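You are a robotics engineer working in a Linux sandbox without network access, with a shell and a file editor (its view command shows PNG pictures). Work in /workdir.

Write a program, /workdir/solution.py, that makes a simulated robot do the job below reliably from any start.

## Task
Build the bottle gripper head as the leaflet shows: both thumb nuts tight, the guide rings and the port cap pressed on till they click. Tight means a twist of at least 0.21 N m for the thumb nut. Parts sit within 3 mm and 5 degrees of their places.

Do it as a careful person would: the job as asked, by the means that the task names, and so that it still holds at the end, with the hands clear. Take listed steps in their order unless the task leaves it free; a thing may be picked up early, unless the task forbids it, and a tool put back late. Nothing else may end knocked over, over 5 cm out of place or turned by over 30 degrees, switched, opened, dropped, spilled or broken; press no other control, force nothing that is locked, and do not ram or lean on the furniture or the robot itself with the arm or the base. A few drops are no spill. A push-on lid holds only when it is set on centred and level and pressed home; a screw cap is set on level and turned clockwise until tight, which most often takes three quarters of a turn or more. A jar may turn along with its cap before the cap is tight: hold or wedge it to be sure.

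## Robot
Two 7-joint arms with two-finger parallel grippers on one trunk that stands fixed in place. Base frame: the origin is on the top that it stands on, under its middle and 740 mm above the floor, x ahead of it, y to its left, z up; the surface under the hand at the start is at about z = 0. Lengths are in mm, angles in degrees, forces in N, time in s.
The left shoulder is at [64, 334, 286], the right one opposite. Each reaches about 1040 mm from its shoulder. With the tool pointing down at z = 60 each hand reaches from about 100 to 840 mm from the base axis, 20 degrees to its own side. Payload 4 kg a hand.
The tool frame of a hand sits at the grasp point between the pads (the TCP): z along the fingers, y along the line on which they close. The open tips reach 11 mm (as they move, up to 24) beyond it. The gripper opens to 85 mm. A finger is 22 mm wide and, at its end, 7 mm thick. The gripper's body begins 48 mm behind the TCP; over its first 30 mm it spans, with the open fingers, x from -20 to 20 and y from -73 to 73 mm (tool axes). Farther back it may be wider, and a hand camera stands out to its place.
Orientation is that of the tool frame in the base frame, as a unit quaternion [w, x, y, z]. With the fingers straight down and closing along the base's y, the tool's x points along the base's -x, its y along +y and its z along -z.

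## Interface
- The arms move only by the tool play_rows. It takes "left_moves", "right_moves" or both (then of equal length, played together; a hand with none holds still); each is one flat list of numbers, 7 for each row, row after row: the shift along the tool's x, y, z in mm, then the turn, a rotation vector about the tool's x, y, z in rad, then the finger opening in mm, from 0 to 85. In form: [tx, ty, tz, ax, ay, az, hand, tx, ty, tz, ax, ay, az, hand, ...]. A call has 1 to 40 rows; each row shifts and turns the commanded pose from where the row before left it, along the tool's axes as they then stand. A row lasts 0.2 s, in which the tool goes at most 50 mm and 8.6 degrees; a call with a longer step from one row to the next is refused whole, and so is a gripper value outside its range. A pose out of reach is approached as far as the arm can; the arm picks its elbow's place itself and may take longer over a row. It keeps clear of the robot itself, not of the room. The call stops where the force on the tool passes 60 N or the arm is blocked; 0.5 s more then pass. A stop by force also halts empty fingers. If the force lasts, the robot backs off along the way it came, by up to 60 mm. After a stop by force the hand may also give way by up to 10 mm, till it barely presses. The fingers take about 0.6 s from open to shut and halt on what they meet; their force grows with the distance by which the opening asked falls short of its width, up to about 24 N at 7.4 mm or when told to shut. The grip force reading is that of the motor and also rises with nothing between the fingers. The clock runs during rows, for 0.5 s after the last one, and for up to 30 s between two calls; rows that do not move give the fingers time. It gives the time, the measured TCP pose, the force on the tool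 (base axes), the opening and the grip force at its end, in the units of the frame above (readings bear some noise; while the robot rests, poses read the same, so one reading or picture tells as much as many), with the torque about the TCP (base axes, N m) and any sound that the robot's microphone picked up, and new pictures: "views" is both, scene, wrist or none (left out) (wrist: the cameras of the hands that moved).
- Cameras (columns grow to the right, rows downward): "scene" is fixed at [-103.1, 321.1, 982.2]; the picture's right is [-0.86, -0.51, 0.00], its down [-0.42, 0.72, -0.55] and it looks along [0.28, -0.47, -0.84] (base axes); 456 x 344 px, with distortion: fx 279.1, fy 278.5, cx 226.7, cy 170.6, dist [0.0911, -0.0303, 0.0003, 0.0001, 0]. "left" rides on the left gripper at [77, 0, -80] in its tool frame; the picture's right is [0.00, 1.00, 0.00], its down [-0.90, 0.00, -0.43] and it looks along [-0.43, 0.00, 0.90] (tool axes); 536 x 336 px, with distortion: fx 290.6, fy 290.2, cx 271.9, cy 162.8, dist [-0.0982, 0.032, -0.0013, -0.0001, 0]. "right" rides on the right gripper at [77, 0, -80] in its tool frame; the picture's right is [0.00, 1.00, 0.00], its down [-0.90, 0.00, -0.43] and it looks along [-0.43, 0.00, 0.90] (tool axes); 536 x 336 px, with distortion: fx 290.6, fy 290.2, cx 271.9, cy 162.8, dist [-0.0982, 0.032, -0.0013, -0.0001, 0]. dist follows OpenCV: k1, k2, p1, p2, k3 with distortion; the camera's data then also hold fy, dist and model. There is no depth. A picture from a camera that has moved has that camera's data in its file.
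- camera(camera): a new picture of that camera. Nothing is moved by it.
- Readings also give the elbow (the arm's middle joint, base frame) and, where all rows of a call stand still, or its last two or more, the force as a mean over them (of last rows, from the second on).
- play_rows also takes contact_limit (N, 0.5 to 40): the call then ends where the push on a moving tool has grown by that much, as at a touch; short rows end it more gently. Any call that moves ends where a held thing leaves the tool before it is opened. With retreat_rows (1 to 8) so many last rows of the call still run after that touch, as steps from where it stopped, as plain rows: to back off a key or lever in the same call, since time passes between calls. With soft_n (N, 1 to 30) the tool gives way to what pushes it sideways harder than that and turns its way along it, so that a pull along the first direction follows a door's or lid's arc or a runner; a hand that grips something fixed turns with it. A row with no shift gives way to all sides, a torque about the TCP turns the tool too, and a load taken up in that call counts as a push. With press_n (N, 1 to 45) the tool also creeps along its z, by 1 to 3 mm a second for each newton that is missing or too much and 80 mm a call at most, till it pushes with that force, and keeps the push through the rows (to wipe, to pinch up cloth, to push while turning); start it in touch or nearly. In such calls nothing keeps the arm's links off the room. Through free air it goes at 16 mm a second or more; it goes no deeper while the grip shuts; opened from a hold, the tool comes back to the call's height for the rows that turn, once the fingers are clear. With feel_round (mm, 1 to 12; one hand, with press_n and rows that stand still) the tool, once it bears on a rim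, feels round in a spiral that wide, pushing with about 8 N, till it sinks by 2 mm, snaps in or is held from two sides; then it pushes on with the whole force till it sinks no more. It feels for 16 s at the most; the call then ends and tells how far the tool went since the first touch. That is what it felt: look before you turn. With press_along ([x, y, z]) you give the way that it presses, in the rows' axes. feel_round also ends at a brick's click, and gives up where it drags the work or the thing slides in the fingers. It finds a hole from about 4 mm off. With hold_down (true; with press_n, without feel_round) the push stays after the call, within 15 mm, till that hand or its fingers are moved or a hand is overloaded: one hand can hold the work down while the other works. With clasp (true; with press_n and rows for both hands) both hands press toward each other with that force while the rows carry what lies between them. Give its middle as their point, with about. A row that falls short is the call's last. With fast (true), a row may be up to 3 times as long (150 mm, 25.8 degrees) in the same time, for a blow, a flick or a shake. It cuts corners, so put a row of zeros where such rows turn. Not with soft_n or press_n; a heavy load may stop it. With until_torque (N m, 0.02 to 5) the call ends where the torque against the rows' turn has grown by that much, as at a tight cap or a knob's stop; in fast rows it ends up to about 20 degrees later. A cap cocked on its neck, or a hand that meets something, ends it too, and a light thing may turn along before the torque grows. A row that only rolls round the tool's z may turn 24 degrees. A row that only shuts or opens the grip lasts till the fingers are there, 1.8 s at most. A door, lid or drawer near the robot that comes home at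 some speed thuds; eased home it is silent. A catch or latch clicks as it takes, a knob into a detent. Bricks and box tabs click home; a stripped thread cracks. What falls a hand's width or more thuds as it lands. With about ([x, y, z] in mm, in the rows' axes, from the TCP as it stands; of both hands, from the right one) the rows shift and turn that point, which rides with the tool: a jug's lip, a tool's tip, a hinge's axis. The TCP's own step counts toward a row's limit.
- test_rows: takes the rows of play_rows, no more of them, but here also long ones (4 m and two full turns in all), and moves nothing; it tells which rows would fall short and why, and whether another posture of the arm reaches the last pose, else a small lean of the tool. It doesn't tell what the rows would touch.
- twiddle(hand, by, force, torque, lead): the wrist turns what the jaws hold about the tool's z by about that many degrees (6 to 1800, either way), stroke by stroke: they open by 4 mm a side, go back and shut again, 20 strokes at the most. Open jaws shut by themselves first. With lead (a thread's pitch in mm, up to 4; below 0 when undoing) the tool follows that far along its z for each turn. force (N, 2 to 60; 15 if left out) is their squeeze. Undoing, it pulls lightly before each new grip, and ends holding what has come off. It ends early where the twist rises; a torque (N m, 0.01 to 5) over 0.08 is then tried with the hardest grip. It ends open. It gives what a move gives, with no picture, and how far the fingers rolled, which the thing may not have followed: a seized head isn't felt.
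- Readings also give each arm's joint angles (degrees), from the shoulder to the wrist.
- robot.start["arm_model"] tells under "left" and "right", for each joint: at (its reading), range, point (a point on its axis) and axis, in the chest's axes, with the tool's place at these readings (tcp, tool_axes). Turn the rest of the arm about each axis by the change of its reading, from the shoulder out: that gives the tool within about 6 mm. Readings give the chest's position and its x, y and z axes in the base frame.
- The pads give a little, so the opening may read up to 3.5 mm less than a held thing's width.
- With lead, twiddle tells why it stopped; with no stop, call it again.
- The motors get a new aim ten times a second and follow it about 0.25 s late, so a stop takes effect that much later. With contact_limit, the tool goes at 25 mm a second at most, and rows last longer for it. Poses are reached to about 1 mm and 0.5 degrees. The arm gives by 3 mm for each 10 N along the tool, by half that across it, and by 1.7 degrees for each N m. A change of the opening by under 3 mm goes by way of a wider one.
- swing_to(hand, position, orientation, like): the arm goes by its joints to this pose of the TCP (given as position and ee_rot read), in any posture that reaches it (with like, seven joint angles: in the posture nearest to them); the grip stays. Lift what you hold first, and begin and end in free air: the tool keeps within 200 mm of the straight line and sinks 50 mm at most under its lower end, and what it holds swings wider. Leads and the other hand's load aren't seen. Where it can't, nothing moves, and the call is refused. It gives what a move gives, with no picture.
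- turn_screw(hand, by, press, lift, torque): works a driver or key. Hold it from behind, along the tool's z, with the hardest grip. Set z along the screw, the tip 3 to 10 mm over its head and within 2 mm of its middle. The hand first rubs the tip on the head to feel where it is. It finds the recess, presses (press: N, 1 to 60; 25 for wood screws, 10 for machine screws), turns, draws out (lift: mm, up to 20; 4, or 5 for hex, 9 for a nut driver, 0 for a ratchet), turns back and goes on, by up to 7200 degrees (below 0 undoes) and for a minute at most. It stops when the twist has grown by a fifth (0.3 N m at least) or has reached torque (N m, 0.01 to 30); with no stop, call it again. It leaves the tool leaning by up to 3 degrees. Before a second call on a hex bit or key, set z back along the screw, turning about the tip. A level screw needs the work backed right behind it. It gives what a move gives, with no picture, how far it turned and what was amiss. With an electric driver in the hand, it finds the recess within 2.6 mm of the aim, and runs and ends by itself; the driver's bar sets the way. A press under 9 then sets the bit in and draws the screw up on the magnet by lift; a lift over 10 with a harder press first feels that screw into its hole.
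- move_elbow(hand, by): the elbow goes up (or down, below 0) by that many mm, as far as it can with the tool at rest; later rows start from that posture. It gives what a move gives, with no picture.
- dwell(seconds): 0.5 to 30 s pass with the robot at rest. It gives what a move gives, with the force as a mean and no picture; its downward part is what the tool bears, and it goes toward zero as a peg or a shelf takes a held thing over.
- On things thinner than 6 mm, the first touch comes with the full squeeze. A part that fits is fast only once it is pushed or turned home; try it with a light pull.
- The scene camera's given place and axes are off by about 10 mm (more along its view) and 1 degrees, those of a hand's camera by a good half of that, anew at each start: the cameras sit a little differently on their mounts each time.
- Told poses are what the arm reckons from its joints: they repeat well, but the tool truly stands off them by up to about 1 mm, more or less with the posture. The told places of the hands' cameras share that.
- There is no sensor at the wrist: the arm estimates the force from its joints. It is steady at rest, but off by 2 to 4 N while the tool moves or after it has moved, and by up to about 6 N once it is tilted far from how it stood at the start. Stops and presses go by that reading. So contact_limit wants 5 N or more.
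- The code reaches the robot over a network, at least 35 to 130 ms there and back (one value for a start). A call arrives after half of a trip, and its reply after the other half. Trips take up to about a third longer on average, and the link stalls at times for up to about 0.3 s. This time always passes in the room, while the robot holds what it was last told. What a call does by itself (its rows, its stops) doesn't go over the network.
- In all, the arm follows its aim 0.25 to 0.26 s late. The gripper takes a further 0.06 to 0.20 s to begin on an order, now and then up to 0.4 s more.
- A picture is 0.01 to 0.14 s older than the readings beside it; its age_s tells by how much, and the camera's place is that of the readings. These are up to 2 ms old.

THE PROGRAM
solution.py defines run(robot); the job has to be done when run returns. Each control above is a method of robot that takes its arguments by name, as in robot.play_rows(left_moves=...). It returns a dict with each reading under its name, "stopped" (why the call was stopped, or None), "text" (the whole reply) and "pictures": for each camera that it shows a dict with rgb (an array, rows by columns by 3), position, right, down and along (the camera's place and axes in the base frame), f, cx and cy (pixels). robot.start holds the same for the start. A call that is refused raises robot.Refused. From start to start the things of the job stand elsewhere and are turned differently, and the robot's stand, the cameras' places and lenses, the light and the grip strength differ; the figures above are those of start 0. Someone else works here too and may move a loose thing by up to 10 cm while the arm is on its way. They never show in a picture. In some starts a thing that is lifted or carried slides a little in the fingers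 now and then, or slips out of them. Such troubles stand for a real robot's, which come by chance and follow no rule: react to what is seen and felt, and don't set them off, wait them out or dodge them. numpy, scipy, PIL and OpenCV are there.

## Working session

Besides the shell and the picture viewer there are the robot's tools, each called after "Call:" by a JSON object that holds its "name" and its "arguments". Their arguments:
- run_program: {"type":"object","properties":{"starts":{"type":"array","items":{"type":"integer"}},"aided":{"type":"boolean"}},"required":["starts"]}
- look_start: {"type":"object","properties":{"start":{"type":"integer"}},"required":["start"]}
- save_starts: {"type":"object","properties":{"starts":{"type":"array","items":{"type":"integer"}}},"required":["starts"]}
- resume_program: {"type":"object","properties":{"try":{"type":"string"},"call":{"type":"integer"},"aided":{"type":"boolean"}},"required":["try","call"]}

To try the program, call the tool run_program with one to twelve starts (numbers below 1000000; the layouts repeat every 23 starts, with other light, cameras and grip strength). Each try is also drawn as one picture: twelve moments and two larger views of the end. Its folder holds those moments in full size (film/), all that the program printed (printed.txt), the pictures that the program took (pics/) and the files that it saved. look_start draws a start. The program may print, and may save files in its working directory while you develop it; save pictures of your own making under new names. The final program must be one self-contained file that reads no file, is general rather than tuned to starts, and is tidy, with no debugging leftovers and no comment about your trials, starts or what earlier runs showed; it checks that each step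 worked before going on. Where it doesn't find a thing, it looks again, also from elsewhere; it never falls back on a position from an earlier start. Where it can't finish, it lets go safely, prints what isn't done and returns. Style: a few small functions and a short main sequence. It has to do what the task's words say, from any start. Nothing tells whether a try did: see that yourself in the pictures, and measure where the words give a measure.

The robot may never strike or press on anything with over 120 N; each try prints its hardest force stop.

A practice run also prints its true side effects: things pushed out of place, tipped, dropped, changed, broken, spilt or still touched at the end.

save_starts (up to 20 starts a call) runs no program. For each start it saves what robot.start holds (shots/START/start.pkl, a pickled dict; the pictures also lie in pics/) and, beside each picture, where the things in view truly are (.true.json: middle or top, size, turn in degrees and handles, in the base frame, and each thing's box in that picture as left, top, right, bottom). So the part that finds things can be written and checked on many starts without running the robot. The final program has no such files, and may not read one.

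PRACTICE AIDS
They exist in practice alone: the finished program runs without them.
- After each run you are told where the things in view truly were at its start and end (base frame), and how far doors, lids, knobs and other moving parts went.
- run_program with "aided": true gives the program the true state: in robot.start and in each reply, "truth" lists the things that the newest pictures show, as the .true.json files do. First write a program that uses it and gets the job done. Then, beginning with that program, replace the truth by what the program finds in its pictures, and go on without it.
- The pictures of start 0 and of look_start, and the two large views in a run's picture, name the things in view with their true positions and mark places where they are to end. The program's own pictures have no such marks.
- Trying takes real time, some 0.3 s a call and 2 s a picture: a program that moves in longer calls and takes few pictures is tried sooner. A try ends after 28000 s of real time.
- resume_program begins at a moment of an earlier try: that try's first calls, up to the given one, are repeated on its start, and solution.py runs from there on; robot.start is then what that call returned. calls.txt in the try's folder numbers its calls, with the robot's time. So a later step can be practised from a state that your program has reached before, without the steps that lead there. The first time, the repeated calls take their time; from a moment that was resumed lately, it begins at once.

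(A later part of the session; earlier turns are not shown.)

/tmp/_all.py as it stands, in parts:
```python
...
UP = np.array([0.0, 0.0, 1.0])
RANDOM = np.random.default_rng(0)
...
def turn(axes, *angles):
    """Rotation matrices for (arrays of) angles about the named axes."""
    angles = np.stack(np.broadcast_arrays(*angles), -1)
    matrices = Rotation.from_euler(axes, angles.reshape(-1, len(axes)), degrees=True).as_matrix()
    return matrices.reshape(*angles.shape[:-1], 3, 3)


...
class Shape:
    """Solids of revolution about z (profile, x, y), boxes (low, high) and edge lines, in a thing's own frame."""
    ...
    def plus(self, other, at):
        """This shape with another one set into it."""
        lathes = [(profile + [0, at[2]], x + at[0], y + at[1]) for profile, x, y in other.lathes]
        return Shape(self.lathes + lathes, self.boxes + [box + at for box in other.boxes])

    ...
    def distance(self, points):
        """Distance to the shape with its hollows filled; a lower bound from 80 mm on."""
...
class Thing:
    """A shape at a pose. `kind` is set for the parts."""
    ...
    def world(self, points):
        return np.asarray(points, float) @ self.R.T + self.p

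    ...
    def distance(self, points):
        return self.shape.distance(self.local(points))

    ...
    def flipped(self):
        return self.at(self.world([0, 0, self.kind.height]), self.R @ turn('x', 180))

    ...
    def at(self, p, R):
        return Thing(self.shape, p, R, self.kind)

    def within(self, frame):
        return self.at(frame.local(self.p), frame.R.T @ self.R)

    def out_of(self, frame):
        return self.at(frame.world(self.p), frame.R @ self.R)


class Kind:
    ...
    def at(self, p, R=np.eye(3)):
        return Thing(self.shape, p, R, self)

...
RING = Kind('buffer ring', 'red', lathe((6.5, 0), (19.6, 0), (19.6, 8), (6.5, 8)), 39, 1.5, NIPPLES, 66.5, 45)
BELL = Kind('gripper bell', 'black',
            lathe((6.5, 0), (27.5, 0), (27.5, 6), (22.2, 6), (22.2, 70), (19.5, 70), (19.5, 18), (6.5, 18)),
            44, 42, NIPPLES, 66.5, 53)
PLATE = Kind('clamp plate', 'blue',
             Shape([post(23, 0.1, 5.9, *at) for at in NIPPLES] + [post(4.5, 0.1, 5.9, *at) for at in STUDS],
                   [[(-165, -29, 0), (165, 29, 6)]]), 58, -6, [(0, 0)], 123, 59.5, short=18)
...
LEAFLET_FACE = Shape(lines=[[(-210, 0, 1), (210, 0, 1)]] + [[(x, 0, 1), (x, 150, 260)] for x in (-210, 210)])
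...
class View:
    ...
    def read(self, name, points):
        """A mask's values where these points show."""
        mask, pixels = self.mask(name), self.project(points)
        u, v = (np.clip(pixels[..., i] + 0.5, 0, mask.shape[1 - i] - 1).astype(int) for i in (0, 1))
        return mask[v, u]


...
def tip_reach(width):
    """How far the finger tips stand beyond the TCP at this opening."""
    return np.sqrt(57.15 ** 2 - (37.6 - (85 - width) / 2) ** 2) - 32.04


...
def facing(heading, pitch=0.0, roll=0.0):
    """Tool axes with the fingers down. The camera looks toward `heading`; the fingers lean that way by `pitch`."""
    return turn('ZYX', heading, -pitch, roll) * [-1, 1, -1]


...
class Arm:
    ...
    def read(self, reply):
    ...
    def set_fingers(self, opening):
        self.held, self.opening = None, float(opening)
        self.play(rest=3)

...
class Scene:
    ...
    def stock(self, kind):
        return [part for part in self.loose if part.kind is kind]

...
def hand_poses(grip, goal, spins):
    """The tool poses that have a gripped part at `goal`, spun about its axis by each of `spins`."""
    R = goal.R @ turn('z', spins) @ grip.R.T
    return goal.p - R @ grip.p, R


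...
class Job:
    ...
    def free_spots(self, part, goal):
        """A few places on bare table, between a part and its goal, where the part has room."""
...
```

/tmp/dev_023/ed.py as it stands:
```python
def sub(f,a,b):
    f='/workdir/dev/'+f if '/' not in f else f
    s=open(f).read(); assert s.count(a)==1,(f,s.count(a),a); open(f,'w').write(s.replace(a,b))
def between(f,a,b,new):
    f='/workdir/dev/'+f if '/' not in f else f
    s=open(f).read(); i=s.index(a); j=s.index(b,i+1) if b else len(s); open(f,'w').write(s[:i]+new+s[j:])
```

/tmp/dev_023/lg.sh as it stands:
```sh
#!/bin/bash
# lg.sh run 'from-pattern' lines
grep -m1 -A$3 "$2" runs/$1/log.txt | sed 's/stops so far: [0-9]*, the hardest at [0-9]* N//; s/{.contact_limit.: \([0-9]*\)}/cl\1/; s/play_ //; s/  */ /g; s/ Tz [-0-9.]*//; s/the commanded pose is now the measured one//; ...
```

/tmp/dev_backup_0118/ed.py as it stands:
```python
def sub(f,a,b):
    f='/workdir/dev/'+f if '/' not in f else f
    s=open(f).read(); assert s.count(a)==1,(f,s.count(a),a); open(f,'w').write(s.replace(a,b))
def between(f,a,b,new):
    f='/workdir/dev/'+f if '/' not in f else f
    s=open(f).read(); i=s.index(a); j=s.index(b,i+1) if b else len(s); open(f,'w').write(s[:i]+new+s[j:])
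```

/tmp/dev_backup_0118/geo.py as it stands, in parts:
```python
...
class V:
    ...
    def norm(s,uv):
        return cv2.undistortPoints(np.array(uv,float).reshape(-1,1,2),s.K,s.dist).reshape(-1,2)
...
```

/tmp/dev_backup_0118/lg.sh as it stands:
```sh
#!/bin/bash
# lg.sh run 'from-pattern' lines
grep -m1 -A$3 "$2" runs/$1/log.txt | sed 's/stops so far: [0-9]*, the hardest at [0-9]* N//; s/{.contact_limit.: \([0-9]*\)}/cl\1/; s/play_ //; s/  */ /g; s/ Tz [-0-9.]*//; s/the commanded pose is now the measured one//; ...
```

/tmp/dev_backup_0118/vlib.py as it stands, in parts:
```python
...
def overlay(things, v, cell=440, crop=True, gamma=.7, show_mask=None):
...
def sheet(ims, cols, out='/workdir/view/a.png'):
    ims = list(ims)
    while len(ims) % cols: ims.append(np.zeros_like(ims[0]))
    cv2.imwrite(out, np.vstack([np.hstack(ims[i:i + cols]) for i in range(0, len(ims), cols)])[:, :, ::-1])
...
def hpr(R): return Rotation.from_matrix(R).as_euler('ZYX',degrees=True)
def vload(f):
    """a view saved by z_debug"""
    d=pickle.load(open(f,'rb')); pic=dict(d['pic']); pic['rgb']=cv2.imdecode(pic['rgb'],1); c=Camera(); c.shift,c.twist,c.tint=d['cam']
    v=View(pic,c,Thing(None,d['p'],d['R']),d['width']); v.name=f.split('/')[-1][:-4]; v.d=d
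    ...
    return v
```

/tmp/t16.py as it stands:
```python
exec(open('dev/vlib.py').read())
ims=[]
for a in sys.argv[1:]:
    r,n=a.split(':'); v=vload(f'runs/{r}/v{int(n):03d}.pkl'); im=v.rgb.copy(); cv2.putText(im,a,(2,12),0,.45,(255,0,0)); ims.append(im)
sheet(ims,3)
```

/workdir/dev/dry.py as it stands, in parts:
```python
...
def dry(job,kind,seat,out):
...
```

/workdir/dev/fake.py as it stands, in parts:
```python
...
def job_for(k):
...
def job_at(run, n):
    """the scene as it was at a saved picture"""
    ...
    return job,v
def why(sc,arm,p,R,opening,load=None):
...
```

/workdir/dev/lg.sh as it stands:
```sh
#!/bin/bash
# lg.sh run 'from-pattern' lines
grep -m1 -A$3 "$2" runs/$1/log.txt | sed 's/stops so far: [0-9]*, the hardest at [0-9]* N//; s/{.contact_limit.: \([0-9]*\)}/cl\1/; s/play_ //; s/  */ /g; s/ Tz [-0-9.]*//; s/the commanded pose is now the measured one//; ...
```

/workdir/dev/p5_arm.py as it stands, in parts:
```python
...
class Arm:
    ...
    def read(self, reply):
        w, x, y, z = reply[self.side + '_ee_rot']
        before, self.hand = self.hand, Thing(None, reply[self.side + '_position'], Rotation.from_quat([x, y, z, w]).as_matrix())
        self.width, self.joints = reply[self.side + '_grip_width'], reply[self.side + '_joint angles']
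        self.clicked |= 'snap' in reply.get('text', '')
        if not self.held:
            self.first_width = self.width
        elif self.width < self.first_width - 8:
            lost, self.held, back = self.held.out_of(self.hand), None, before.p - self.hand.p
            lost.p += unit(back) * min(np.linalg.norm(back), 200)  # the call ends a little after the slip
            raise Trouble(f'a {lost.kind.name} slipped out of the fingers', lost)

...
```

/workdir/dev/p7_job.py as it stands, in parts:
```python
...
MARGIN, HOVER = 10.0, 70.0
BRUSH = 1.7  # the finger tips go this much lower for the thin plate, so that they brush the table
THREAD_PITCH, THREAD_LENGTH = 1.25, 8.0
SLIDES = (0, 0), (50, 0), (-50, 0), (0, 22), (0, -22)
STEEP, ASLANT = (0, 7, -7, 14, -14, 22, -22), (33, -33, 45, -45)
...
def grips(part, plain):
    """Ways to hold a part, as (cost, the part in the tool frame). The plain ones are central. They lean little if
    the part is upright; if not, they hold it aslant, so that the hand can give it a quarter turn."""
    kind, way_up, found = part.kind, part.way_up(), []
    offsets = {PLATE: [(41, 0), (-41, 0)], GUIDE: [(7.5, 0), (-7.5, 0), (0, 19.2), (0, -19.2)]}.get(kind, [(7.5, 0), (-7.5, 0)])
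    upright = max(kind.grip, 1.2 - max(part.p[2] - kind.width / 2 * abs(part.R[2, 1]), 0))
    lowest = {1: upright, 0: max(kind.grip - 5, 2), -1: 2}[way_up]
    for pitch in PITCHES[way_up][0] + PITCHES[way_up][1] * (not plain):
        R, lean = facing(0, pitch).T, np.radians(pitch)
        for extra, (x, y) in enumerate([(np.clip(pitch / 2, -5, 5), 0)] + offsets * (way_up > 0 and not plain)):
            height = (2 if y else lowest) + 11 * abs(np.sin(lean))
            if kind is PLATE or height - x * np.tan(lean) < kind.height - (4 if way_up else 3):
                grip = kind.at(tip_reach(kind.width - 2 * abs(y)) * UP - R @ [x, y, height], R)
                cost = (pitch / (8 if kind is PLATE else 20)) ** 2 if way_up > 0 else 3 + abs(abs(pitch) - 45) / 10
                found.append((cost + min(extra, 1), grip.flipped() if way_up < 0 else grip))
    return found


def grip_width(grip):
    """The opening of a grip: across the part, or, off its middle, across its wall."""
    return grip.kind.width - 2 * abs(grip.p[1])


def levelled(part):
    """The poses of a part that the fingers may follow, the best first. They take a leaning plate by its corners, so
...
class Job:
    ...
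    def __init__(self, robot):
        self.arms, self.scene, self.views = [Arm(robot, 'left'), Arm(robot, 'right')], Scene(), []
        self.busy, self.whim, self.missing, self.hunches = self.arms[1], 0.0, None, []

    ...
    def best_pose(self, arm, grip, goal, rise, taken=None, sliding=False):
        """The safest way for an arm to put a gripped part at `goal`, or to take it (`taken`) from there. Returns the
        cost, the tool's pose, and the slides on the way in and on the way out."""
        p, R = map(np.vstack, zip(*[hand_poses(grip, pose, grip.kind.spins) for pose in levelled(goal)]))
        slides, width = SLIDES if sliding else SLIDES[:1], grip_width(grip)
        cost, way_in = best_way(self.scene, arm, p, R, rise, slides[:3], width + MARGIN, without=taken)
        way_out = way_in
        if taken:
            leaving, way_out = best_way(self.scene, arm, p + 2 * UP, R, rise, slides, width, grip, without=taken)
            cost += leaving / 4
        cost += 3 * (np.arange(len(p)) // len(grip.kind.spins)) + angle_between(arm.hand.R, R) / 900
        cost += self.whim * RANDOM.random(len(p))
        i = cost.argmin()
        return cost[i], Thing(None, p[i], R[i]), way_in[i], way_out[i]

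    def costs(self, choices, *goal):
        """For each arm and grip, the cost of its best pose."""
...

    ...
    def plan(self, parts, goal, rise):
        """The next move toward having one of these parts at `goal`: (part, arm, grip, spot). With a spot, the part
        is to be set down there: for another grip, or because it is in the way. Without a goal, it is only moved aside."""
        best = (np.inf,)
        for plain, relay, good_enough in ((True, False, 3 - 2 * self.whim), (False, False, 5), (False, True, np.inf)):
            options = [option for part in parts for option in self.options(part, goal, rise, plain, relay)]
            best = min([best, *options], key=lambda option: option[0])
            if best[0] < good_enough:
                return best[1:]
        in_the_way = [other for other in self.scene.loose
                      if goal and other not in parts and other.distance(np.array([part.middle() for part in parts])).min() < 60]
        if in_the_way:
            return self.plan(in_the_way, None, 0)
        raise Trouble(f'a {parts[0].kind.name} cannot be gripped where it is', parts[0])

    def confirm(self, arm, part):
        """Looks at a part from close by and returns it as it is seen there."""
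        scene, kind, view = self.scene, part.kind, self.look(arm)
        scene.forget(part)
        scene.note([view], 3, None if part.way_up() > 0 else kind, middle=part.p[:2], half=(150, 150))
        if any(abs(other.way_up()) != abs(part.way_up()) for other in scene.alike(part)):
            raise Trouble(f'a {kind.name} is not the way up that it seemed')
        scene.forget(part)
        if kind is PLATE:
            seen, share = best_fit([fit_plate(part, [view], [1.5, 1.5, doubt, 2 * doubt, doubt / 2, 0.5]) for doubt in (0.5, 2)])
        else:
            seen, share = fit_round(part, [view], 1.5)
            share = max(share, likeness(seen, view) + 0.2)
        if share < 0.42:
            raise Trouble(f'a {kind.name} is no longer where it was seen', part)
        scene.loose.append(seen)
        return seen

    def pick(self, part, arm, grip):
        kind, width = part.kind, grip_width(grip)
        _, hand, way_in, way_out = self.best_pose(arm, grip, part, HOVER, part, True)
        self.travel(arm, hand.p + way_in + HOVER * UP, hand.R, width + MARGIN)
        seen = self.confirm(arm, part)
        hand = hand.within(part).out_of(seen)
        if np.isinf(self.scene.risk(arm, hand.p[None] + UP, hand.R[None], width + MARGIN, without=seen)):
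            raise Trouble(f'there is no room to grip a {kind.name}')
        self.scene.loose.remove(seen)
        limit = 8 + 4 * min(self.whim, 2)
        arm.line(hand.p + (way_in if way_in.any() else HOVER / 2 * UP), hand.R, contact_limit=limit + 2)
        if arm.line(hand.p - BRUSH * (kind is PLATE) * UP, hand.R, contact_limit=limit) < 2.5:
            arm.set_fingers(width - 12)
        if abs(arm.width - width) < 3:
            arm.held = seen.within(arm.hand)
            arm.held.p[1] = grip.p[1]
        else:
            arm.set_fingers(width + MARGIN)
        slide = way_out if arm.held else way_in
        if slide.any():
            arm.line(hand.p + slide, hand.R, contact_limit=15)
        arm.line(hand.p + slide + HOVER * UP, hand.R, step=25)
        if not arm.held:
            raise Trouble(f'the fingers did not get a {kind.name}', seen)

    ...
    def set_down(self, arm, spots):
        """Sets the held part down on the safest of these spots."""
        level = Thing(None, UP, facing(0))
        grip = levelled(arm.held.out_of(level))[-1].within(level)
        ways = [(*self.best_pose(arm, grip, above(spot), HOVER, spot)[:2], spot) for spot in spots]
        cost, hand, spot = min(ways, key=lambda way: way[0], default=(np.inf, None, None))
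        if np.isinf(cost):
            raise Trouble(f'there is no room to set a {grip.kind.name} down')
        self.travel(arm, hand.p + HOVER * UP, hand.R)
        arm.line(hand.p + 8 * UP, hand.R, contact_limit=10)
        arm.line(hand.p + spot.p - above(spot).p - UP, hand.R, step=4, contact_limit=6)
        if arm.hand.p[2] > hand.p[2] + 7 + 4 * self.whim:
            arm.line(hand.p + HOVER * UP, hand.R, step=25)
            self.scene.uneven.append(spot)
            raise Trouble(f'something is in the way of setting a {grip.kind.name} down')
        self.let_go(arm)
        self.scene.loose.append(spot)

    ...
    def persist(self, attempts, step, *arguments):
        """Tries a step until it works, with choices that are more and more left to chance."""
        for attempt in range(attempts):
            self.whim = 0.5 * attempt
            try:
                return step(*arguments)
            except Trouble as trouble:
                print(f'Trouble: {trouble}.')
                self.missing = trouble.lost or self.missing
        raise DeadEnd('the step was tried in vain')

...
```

View /workdir/view/a.png

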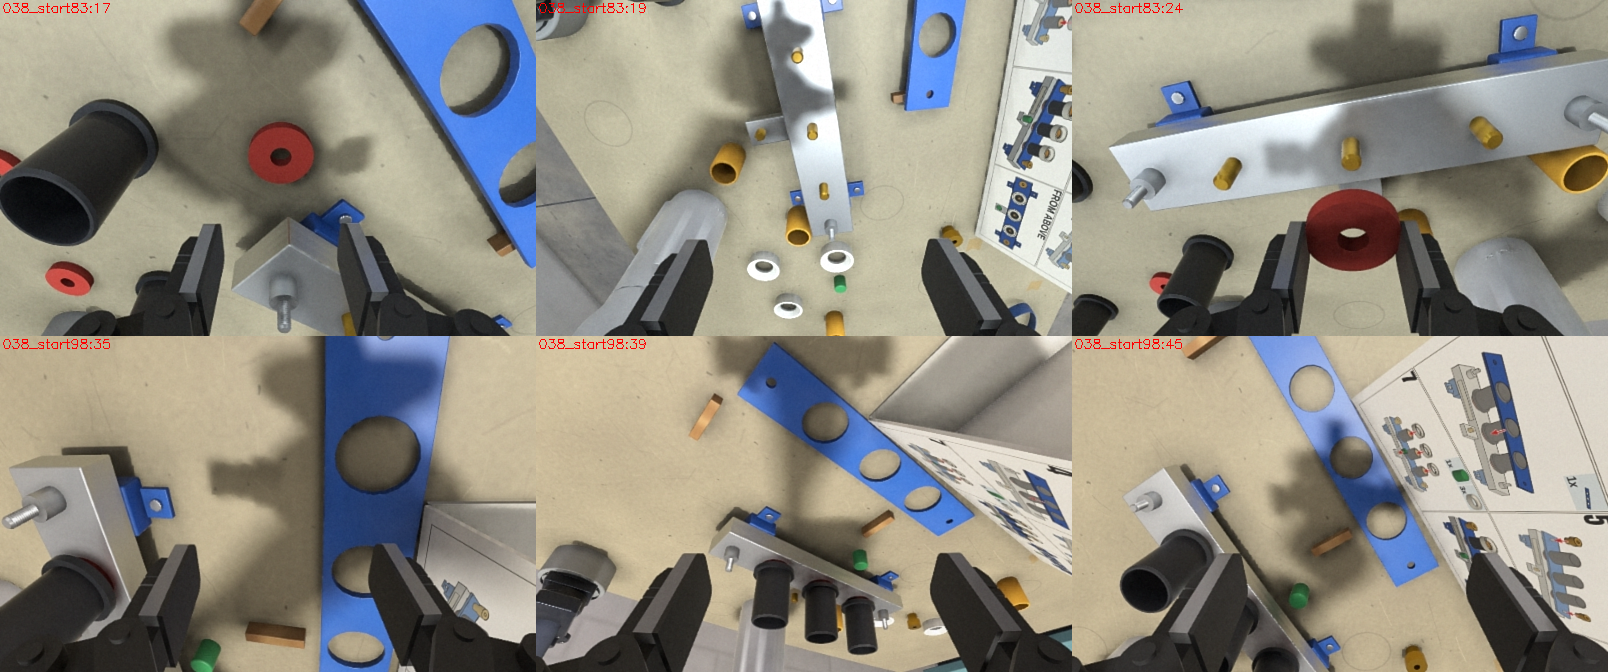

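```bash
cd /workdir; python3 /tmp/t16.py 038_start83:21 038_start83:26 038_start83:35 038_start83:41 038_start83:53 038_start83:77; dev/lg.sh 038_start83 "picture v077" 8 200
```

```text
 512.9 picture v077 #231 pick
 512.9 fit in confirm <buffer ring [372.7 15. 0. ]> moved [-0.6 -0.4 0. ] share 0.81
 515.0 #232 l 1 cl18 [376.4 12.1 61.2] [150. -7. -0.1] w 49.2 F [-2. -0.5 -0.7] j 38 36 -11 f0 
 517.1 #233 l 1 cl16 [376. 12.3 25.6] [150. -7. 0.] w 49.2 F [-1.1 -0.4 0. ] j 40 40 -8 f0 
 518.5 #234 l 3 [376. 12.3 25.6] [150. -7. 0.] w 40.0 F [-1.6 -0.9 0.1] j 40 40 -8 f32 
 519.8 #235 l 3 [377. 11.9 96.3] [150.2 -7. 0. ] w 40.0 F [-1. -1.2 -2.5] j 37 32 -13 f32 
 519.8 INSERT (left, [82.5 0. 45. ])
 523.1 #236 l 13 [ 267. -282.8 147.2] [170. -7.3 0.1] w 40.0 F [-0.5 0.3 -1.8] j 71 52 -8 f32 
 523.1 picture v078 #237 insert
```

View /workdir/view/a.png

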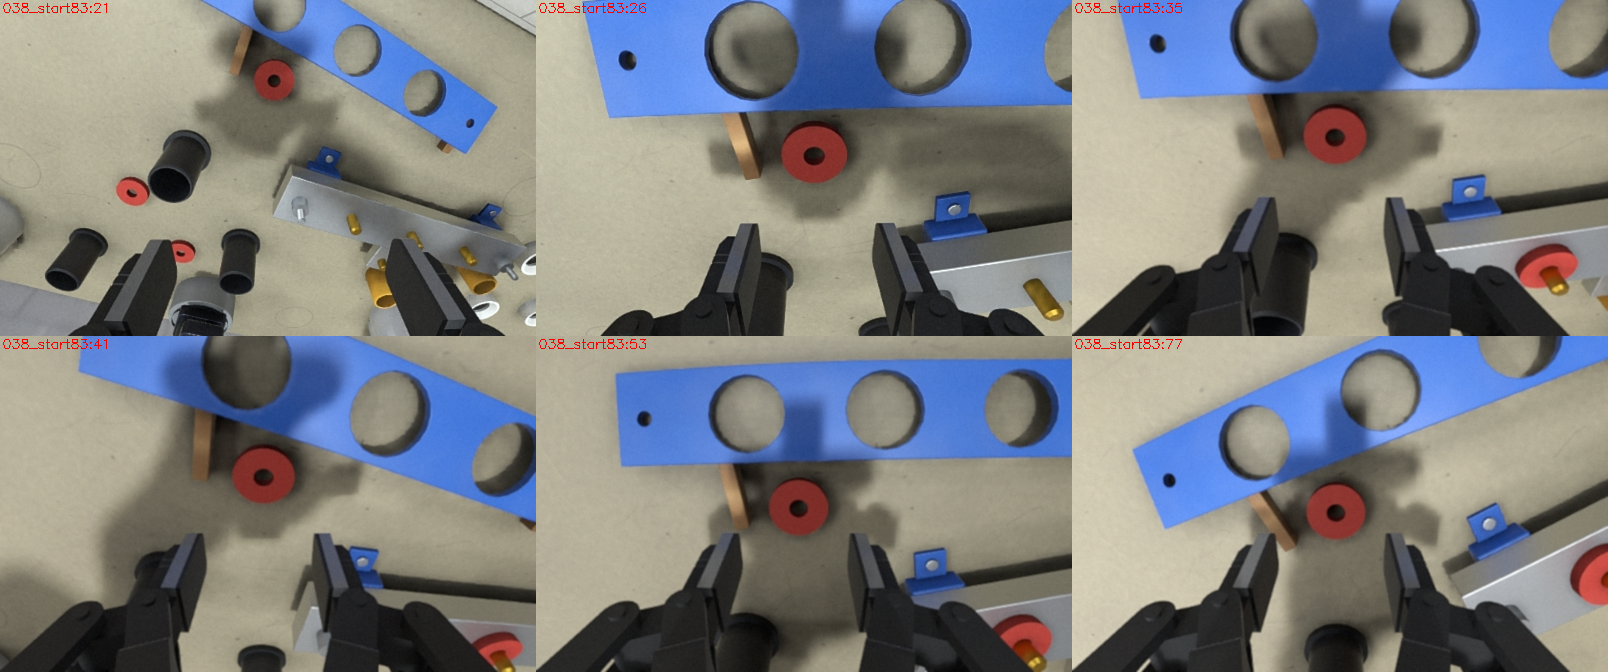

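```bash
cd /workdir; cat /tmp/mc1.py; for d in runs/03[1345]_start* runs/038_start*; do echo -n "$(basename $d): "; grep -h "Trouble" $d/printed.txt | sed 's/Trouble: //; s/is no longer where it was seen/MOVED/; s/slipped out of the fingers/SLIP/; s/the fingers did not get a/NOGET/; s/cannot be gripped where it is/NOGRIP/; s/^a //' | uniq -c | sed 's/^ *1 //; s/^ *//' | head -5 | tr '\n' ' '; echo; done | grep -v ": $"
```

```text
import warnings; warnings.filterwarnings('ignore')
A=__import__('sys').argv[1:]; del __import__('sys').argv[1:]
exec(open('dev/dry.py').read())
tot=bad=0
for k in map(int,A):
    job=job_for(k); sc=job.scene; rng=np.random.default_rng(k); parts=[p for p in sc.loose if p.kind is not PLATE]; plate=sc.stock(PLATE); sc.loose=list(plate); sc.clutter[:]=0
    for kind in (RING,BELL,PLATE,NUT,LINER,GUIDE,CAP):
        if kind is PLATE: sc.loose=[]
        for part in [p for p in parts if p.kind is kind]:
            for n in range(3):
                a=rng.uniform(0,2*np.pi); q=kind.at(part.p+rng.uniform(60,100)*np.array([np.cos(a),np.sin(a),0]))
                col=q.p+np.array([2,10,22,35])[:,None]*UP
                if min(t.distance(col).min() for t in sc.fixed+sc.loose+[sc.head])<kind.radius+2: continue
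                tot+=1
                if np.isfinite(job.costs(grips(q,True)[:1],q,HOVER,q).min()) or np.isfinite(job.costs(grips(q,False),q,HOVER,q,True).min()): continue
                bad+=1; print(k,kind.name,q.p.round(),'base %.0f mast %.0f head %.0f leaf %.0f'%(min(np.hypot(q.p[0]-60,abs(q.p[1])-330),999),sc.fixed[0].distance(col).min(),sc.head.distance(col).min(),sc.fixed[-1].distance(col).min()),flush=True)
        for seat in kind.seats: sc.head.shape=sc.head.shape.plus(kind.shape,seat)
print(bad,tot)
031_start15: 2 gripper bell SLIP. thumb nut SLIP. guide ring SLIP. 
031_start20: NOGET buffer ring. 
031_start21: NOGET rubber liner. 
031_start22: guide ring SLIP. 
031_start23: NOGET buffer ring. 
031_start25: NOGET port cap. 
031_start30: NOGET guide ring. 
031_start5: gripper bell MOVED. 
031_start8: the right arm fell short of its way. there is no room to grip a gripper bell. the right arm fell short of its way. gripper bell SLIP. 2 gripper bell MOVED. 
031_start9: NOGET buffer ring. 
033_start46: 3 something is in the way of setting a clamp plate down. 7 there is no room to set a clamp plate down. 
033_start48: NOGET gripper bell. 
033_start49: gripper bell SLIP. NOGET rubber liner. 
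033_start50: gripper bell SLIP. 3 something is in the way of setting a clamp plate down. 7 there is no room to set a clamp plate down. 
033_start51: NOGET guide ring. 
033_start52: gripper bell SLIP. 3 something is in the way of setting a clamp plate down. clamp plate SLIP. clamp plate MOVED. clamp plate NOGRIP. 
033_start56: NOGET buffer ring. buffer ring is not the way up that it seemed. thumb nut SLIP. 8 buffer ring NOGRIP. 
034_start58: NOGET buffer ring. gripper bell SLIP. 
034_start59: 2 gripper bell MOVED. thumb nut SLIP. 
034_start60: gripper bell SLIP. 
034_start61: gripper bell SLIP. 
034_start63: NOGET buffer ring. gripper bell SLIP. thumb nut SLIP. 3 rubber liner NOGRIP. 
034_start64: NOGET buffer ring. 9 buffer ring NOGRIP. 
034_start65: NOGET buffer ring. guide ring SLIP. guide ring NOGRIP. 
034_start66: 2 clamp plate SLIP. NOGET clamp plate. 7 clamp plate NOGRIP. 
034_start69: thumb nut SLIP. 
035_start66: thumb nut MOVED. 
035_start71: something is in the way of setting a port cap down. 9 move was refused (it found no way there; nothing moved). 
035_start74: NOGET buffer ring. 
035_start75: NOGET clamp plate. 6 clamp plate MOVED. 3 clamp plate NOGRIP. 
035_start77: gripper bell MOVED. NOGET rubber liner. 
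035_start79: NOGET guide ring. 
035_start80: 2 gripper bell MOVED. gripper bell did not go on. 2 gripper bell MOVED. rubber liner NOGRIP. the right arm has no free way. 
038_start103: clamp plate SLIP. 
038_start83: 9 NOGET buffer ring. 
038_start84: gripper bell MOVED. 
038_start85: NOGET gripper bell. 
038_start89: thumb nut SLIP. NOGET rubber liner. 
038_start91: gripper bell SLIP. 
038_start94: 2 gripper bell MOVED. 
038_start98: clamp plate MOVED. 9 clamp plate NOGRIP. 
```

```bash
cd /workdir; python3 - <<'E'
exec(open('dev/ed.py').read())
f='dev/p7_job.py'
sub(f,'''                found.append((cost + min(extra, 1), grip.flipped() if way_up < 0 else grip))
    return found
''','''                found.append((cost + min(extra, 1), grip.flipped() if way_up < 0 else grip))
    if kind is PLATE and not plain:
        R = facing(90).T
        found += [(8, kind.at(tip_reach(BRIDGE) * UP - R @ [x, 0, upright], R)) for x in (41.25, -41.25)]
    return found
''')
sub(f,'''    """The opening of a grip: across the part, or, off its middle, across its wall."""
    return grip.kind.width - 2 * abs(grip.p[1])
''','''    """The opening of a grip: across the part or, off its middle, across its wall or from hole to hole."""
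    return BRIDGE if abs(grip.p[1]) > 30 else grip.kind.width - 2 * abs(grip.p[1])
''')
sub(f,'''THREAD_PITCH, THREAD_LENGTH''','''BRIDGE = 42.0  # the opening with a finger in each of two holes of the plate
THREAD_PITCH, THREAD_LENGTH''')
sub(f,'''self.missing, self.hunches = self.arms[1], 0.0, None, []''','''self.missing, self.hunches, self.blocked = self.arms[1], 0.0, None, [], []''')
sub(f,'''        cost += self.whim * RANDOM.random(len(p))
        i = cost.argmin()''','''        cost += sum(8 * (np.linalg.norm(p - hand.p, axis=1) < 20) * (R[:, :, 1] @ hand.R[:, 1]) ** 16 for hand in self.blocked)
        cost += self.whim * RANDOM.random(len(p))
        i = cost.argmin()''')
sub(f,'''            arm.set_fingers(width - 12)
''','''            arm.set_fingers(width - 12)
        else:
            self.blocked.append(hand)
''')
E
cat > /tmp/mc2.py <<'E'
import warnings; warnings.filterwarnings('ignore')
A=__import__('sys').argv[1:]; del __import__('sys').argv[1:]
exec(open('dev/dry.py').read())
tot=bad=old=0
for k in map(int,A):
    job=job_for(k); sc=job.scene; rng=np.random.default_rng(k); pl=sc.stock(PLATE)[0]
    sc.loose=[p for p in sc.loose if p.kind not in (PLATE,RING,BELL)]
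    for kind in (RING,BELL):
        for seat in kind.seats: sc.head.shape=sc.head.shape.plus(kind.shape,seat)
    for n in range(16):
        a=rng.uniform(0,2*np.pi); d=rng.uniform(50,100)*np.array([np.cos(a),np.sin(a),0]); R=turn('z',hpr(pl.R)[0]+rng.normal(0,4))
        for s in np.arange(1,0,-.03):
            q=PLATE.at(pl.p*[1,1,0]+s*d,R)
            if min(t.distance(q.world(PLATE.skin)).min() for t in sc.fixed+[sc.head])>0: break
        else: continue
        if min(t.distance(q.world(PLATE.skin)).min() for t in sc.loose)<0: continue
        tot+=1; c=job.costs(grips(q,False),q,HOVER,q,True)
        old+=np.isinf(c[:,:-2].min())
        if np.isinf(c.min()): bad+=1; print(k,q.p.round(),'head %.0f leaf %.0f'%(sc.head.distance(q.world(PLATE.skin)).min(),sc.fixed[-1].distance(q.world(PLATE.skin)).min()),flush=True)
print('bad',bad,'before',old,'of',tot)
E
export OMP_NUM_THREADS=1; (timeout 560 python3 /tmp/mc2.py 0 2 4 6 8 10 12 14 16 18 20 22 > /tmp/o0.txt 2>&1 &  timeout 560 python3 /tmp/mc2.py 1 3 5 7 9 11 13 15 17 19 21 > /tmp/o1.txt 2>&1; wait); cat /tmp/o0.txt /tmp/o1.txt; cat /tmp/t18.py; python3 /tmp/t18.py "038_start98:40:PLATE"
```

```text
0 [320. -20.   0.] head 2 leaf 140
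2 [ 307. -243.    0.] head 2 leaf 67
2 [ 292. -151.    0.] head 0 leaf 87
2 [ 308. -224.    0.] head 0 leaf 62
2 [ 261. -184.    0.] head 1 leaf 119
2 [ 338. -209.    0.] head 0 leaf 22
2 [ 290. -184.    0.] head 1 leaf 74
2 [ 265. -143.    0.] head 1 leaf 129
4 [286. 266.   0.] head 2 leaf 171
4 [289. 315.   0.] head 1 leaf 137
4 [294. 349.   0.] head 2 leaf 162
4 [280. 286.   0.] head 1 leaf 160
4 [277. 275.   0.] head 2 leaf 147
4 [313. 262.   0.] head 1 leaf 138
4 [277. 289.   0.] head 0 leaf 155
8 [277.  -5.   0.] head 0 leaf 141
16 [ 320. -194.    0.] head 0 leaf 88
18 [321. 307.   0.] head 1 leaf 87
bad 18 before 42 of 168
1 [247. 153.   0.] head 2 leaf 123
1 [280. 105.   0.] head 1 leaf 80
1 [272. 147.   0.] head 1 leaf 99
1 [298. 103.   0.] head 1 leaf 77
1 [272. 155.   0.] head 2 leaf 108
5 [272. 377.   0.] head 1 leaf 112
7 [474. -22.   0.] head 1 leaf 131
11 [260. -27.   0.] head 2 leaf 110
11 [293.  -6.   0.] head 0 leaf 73
11 [268.  74.   0.] head 0 leaf 94
11 [262.  30.   0.] head 1 leaf 99
11 [292. -14.   0.] head 1 leaf 77
11 [272.  75.   0.] head 0 leaf 89
11 [288. -43.   0.] head 2 leaf 86
13 [316. 215.   0.] head 1 leaf 90
13 [288. 287.   0.] head 1 leaf 101
13 [292. 231.   0.] head 2 leaf 134
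13 [278. 267.   0.] head 0 leaf 115
15 [ 283. -148.    0.] head 1 leaf 149
15 [ 288. -135.    0.] head 2 leaf 149
17 [319.  64.   0.] head 3 leaf 119
17 [344.  57.   0.] head 0 leaf 89
bad 22 before 43 of 164
import warnings; warnings.filterwarnings('ignore')
A=__import__('sys').argv[1:]; del __import__('sys').argv[1:]
exec(open('dev/dry.py').read())
for a in A:
    r,n,kind=a.split(':'); kind=globals()[kind]
    job,v=job_at(r,int(n)); sc=job.scene; out=[]
    print([(t.middle().round(),hpr(t.R).round()) for t in sc.stock(kind)])
    t=time.time(); print(a,dry(job,kind,kind.seats[-1],out),out,'%.0fs'%(time.time()-t))
[]Traceback (most recent call last):
  File "/tmp/t18.py", line 8, in <module>
    t=time.time(); print(a,dry(job,kind,kind.seats[-1],out),out,'%.0fs'%(time.time()-t))
                           ~~~^^^^^^^^^^^^^^^^^^^^^^^^^^^^^
  File "<string>", line 17, in dry
  File "/tmp/_all.py", line 1096, in plan
    if goal and other not in parts and other.distance(np.array([part.middle() for part in parts])).min() < 60]
                                       ~~~~~~~~~~~~~~^^^^^^^^^^^^^^^^^^^^^^^^^^^^^^^^^^^^^^^^^^^^^
  File "/tmp/_all.py", line 146, in distance
    return self.shape.distance(self.local(points))
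                               ~~~~~~~~~~^^^^^^^^
  File "/tmp/_all.py", line 143, in local
    return (points - self.p) @ self.R
            ~~~~~~~^~~~~~~~
ValueError: operands could not be broadcast together with shapes (0,) (3,) 
```

```bash
cd /workdir; python3 - <<'E'
exec(open('dev/ed.py').read())
f='dev/p7_job.py'
sub(f,'''    if kind is PLATE and not plain:
        R = facing(90).T
        found += [(8, kind.at(tip_reach(BRIDGE) * UP - R @ [x, 0, upright], R)) for x in (41.25, -41.25)]
''','''    for pitch, x in itertools.product(STEEP[:5], (41.25, -41.25)) if kind is PLATE and not plain else ():
        R, height = facing(90, pitch).T, upright + 11 * abs(np.sin(np.radians(pitch)))
        found.append((8 + abs(pitch), kind.at(tip_reach(BRIDGE) * UP - R @ [x, 0, height], R)))
''')
sub(f,'''        grip = levelled(arm.held.out_of(level))[-1].within(level)
''','''        grip = arm.held if grip_width(arm.held) == BRIDGE else levelled(arm.held.out_of(level))[-1].within(level)
''')
s=open('/tmp/mc2.py').read()
s=s.replace('''        for s in np.arange(1,0,-.03):
            q=PLATE.at(pl.p*[1,1,0]+s*d,R)
            if min(t.distance(q.world(PLATE.skin)).min() for t in sc.fixed+[sc.head])>0: break
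        else: continue
''','''        legs=Thing(Shape(boxes=[[(x-12,-32,-5),(x+12,32,21)] for x in (-125,125)]),sc.head.p,sc.head.R); q=None
        fine=np.mgrid[-165:166:5,-29:30:29,1:2].reshape(3,-1).T
        for s in np.arange(0,1,.03):
            w=PLATE.at(pl.p*[1,1,0]+s*d,R)
            if min(t.distance(w.world(fine)).min() for t in sc.fixed+[legs]+[sc.head]*(n%2))<0: break
            q=w
        if q is None: continue
        if sc.head.distance(q.world(fine)).min()<0: q.p[2]=4
''').replace('c[:,:-2]','c[:,:-10]').replace("if np.isinf(c.min())","globals().setdefault('hist',[]).append(np.isfinite(c[:,:-10]).any()*-1 or int(np.argmax(np.isfinite(c[:,-10:]).any(0))//2))\n        if np.isinf(c.min())")+"print(np.unique(hist,return_counts=True))\n"
open('/tmp/mc2.py','w').write(s)
E
export OMP_NUM_THREADS=1; (timeout 560 python3 /tmp/mc2.py 0 2 4 6 8 10 12 14 16 18 20 22 > /tmp/o0.txt 2>&1 &  timeout 560 python3 /tmp/mc2.py 1 3 5 7 9 11 13 15 17 19 21 > /tmp/o1.txt 2>&1; wait); cat /tmp/o0.txt /tmp/o1.txt;  python3 /tmp/t18.py "038_start98:41:PLATE"
```

```text
2 [ 329. -180.    4.] head -0 leaf 35
4 [324. 299.   4.] head -0 leaf 101
4 [316. 280.   4.] head -0 leaf 108
bad 3 before 29 of 164
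(array([-1,  0,  1]), array([135,  27,   2]))
bad 0 before 35 of 158
(array([-1,  0,  1,  3]), array([123,  26,   6,   3]))
[(array([ 457., -222.,    4.]), array([89., -0.,  0.]))]
038_start98:41:PLATE cla:a clamp plate cannot be gripped where it is [] 3s
```

```bash
cd /workdir; cat > /tmp/t24.py <<'E'
exec(open('dev/vlib.py').read()); exec(open('dev/fake.py').read())
job,v=job_at('038_start98',41); sc=job.scene
pl=sc.stock(PLATE)[0]; print(pl.p,hpr(pl.R),sc.fixed[-1].p,hpr(sc.fixed[-1].R)); print([ (s.p,hpr(s.R)[0]) for s in job.free_spots(pl,sc.head)])
print([t.distance(pl.world(PLATE.skin)).min() for t in sc.fixed])
ch=grips(pl,False); print(job.costs(ch,pl,HOVER,pl,True).round(1))
sc.loose.remove(pl)
for c,g in ch[-10:-8]:
    p,R=hand_poses(g,pl,[0,180])
    for a in job.arms:
        for i in (0,1): print(a.side,p[i],why(sc,a,p[i],R[i],52))
print([t for t in v.d['truth'] if t['name'] in('leaflet','clamp plate')])
v=vload('runs/038_start98/v045.pkl');print([t for t in v.d['truth'] if t['name'] in('leaflet','clamp plate')])
sheet([overlay([pl,Thing(LEAFLET_FACE,sc.fixed[-1].p,sc.fixed[-1].R)],vload(f'runs/038_start98/v0{n}.pkl'),800,False) for n in (35,45)],2)
E
python3 /tmp/t24.py
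```

```text
[ 457.02 -221.54    0.71] [89.49 -0.23  0.1 ] [ 492.44 -378.64    0.  ] [-87.94   0.     0.  ]
[(array([160., -80.,   0.]), np.float64(45.00000000000001)), (array([240.,   0.,   0.]), np.float64(45.00000000000001)), (array([520.,  40.,   0.]), np.float64(135.0)), (array([360.,  80.,   0.]), np.float64(0.0)), (array([160.,  80.,   0.]), np.float64(135.0))]
[np.float64(356.5642012834345), np.float64(-2.7258043966156342)]
[[inf inf inf inf inf inf inf inf inf inf inf inf inf inf inf inf inf inf inf inf inf inf inf inf inf inf inf inf inf inf inf inf inf inf inf inf inf inf inf inf inf inf inf]
 [inf inf inf inf inf inf inf inf inf inf inf inf inf inf inf inf inf inf inf inf inf inf inf inf inf inf inf inf inf inf inf inf inf inf inf inf inf inf inf inf inf inf inf]]
left [ 457.42 -180.38   24.21] ([('leaf', -17.9)], 'links', [77, 59], 'j', array([ 52.,  62.,   0.,  56.,   0.,  62., -52.]))
left [ 456.7  -262.88   23.88] ([], 'links', [76, 32], 'j', array([ 56.,  75.,   0.,  26.,   0.,  79., 124.]))
right [ 457.42 -180.38   24.21] ([('leaf', -17.9)], 'links', [169, 96], 'j', array([ 20.,  40.,   0., 111.,  -1.,  29., -21.]))
right [ 456.7  -262.88   23.88] ([], 'links', [191, 98], 'j', array([  9.,  39.,   0., 115.,  -1.,  27., 171.]))
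left [ 456.7  -262.88   23.88] ([('leaf', -14.2)], 'links', [76, 32], 'j', array([ 56.,  75.,   0.,  26.,   0.,  79., -56.]))
left [ 457.42 -180.38   24.21] ([], 'links', [77, 59], 'j', array([ 52.,  62.,   0.,  56.,   0.,  62., 128.]))
right [ 456.7  -262.88   23.88] ([('leaf', -14.2)], 'links', [191, 98], 'j', array([  9.,  39.,   0., 115.,  -1.,  27.,  -9.]))
right [ 457.42 -180.38   24.21] ([], 'links', [169, 96], 'j', array([ 20.,  40.,   0., 111.,  -1.,  29., 159.]))
[{'name': 'clamp plate', 'centre': [457.0, -223.0, 3.0], 'size': [330.0, 58.0, 6.0], 'yaw': -90.0, 'tilt': 0, 'foot_top_z': [0.0, 6.0]}]
[{'name': 'clamp plate', 'centre': [457.0, -223.0, 3.0], 'size': [330.0, 58.0, 6.0], 'yaw': -90.0, 'tilt': 0, 'foot_top_z': [0.0, 6.0]}]
```

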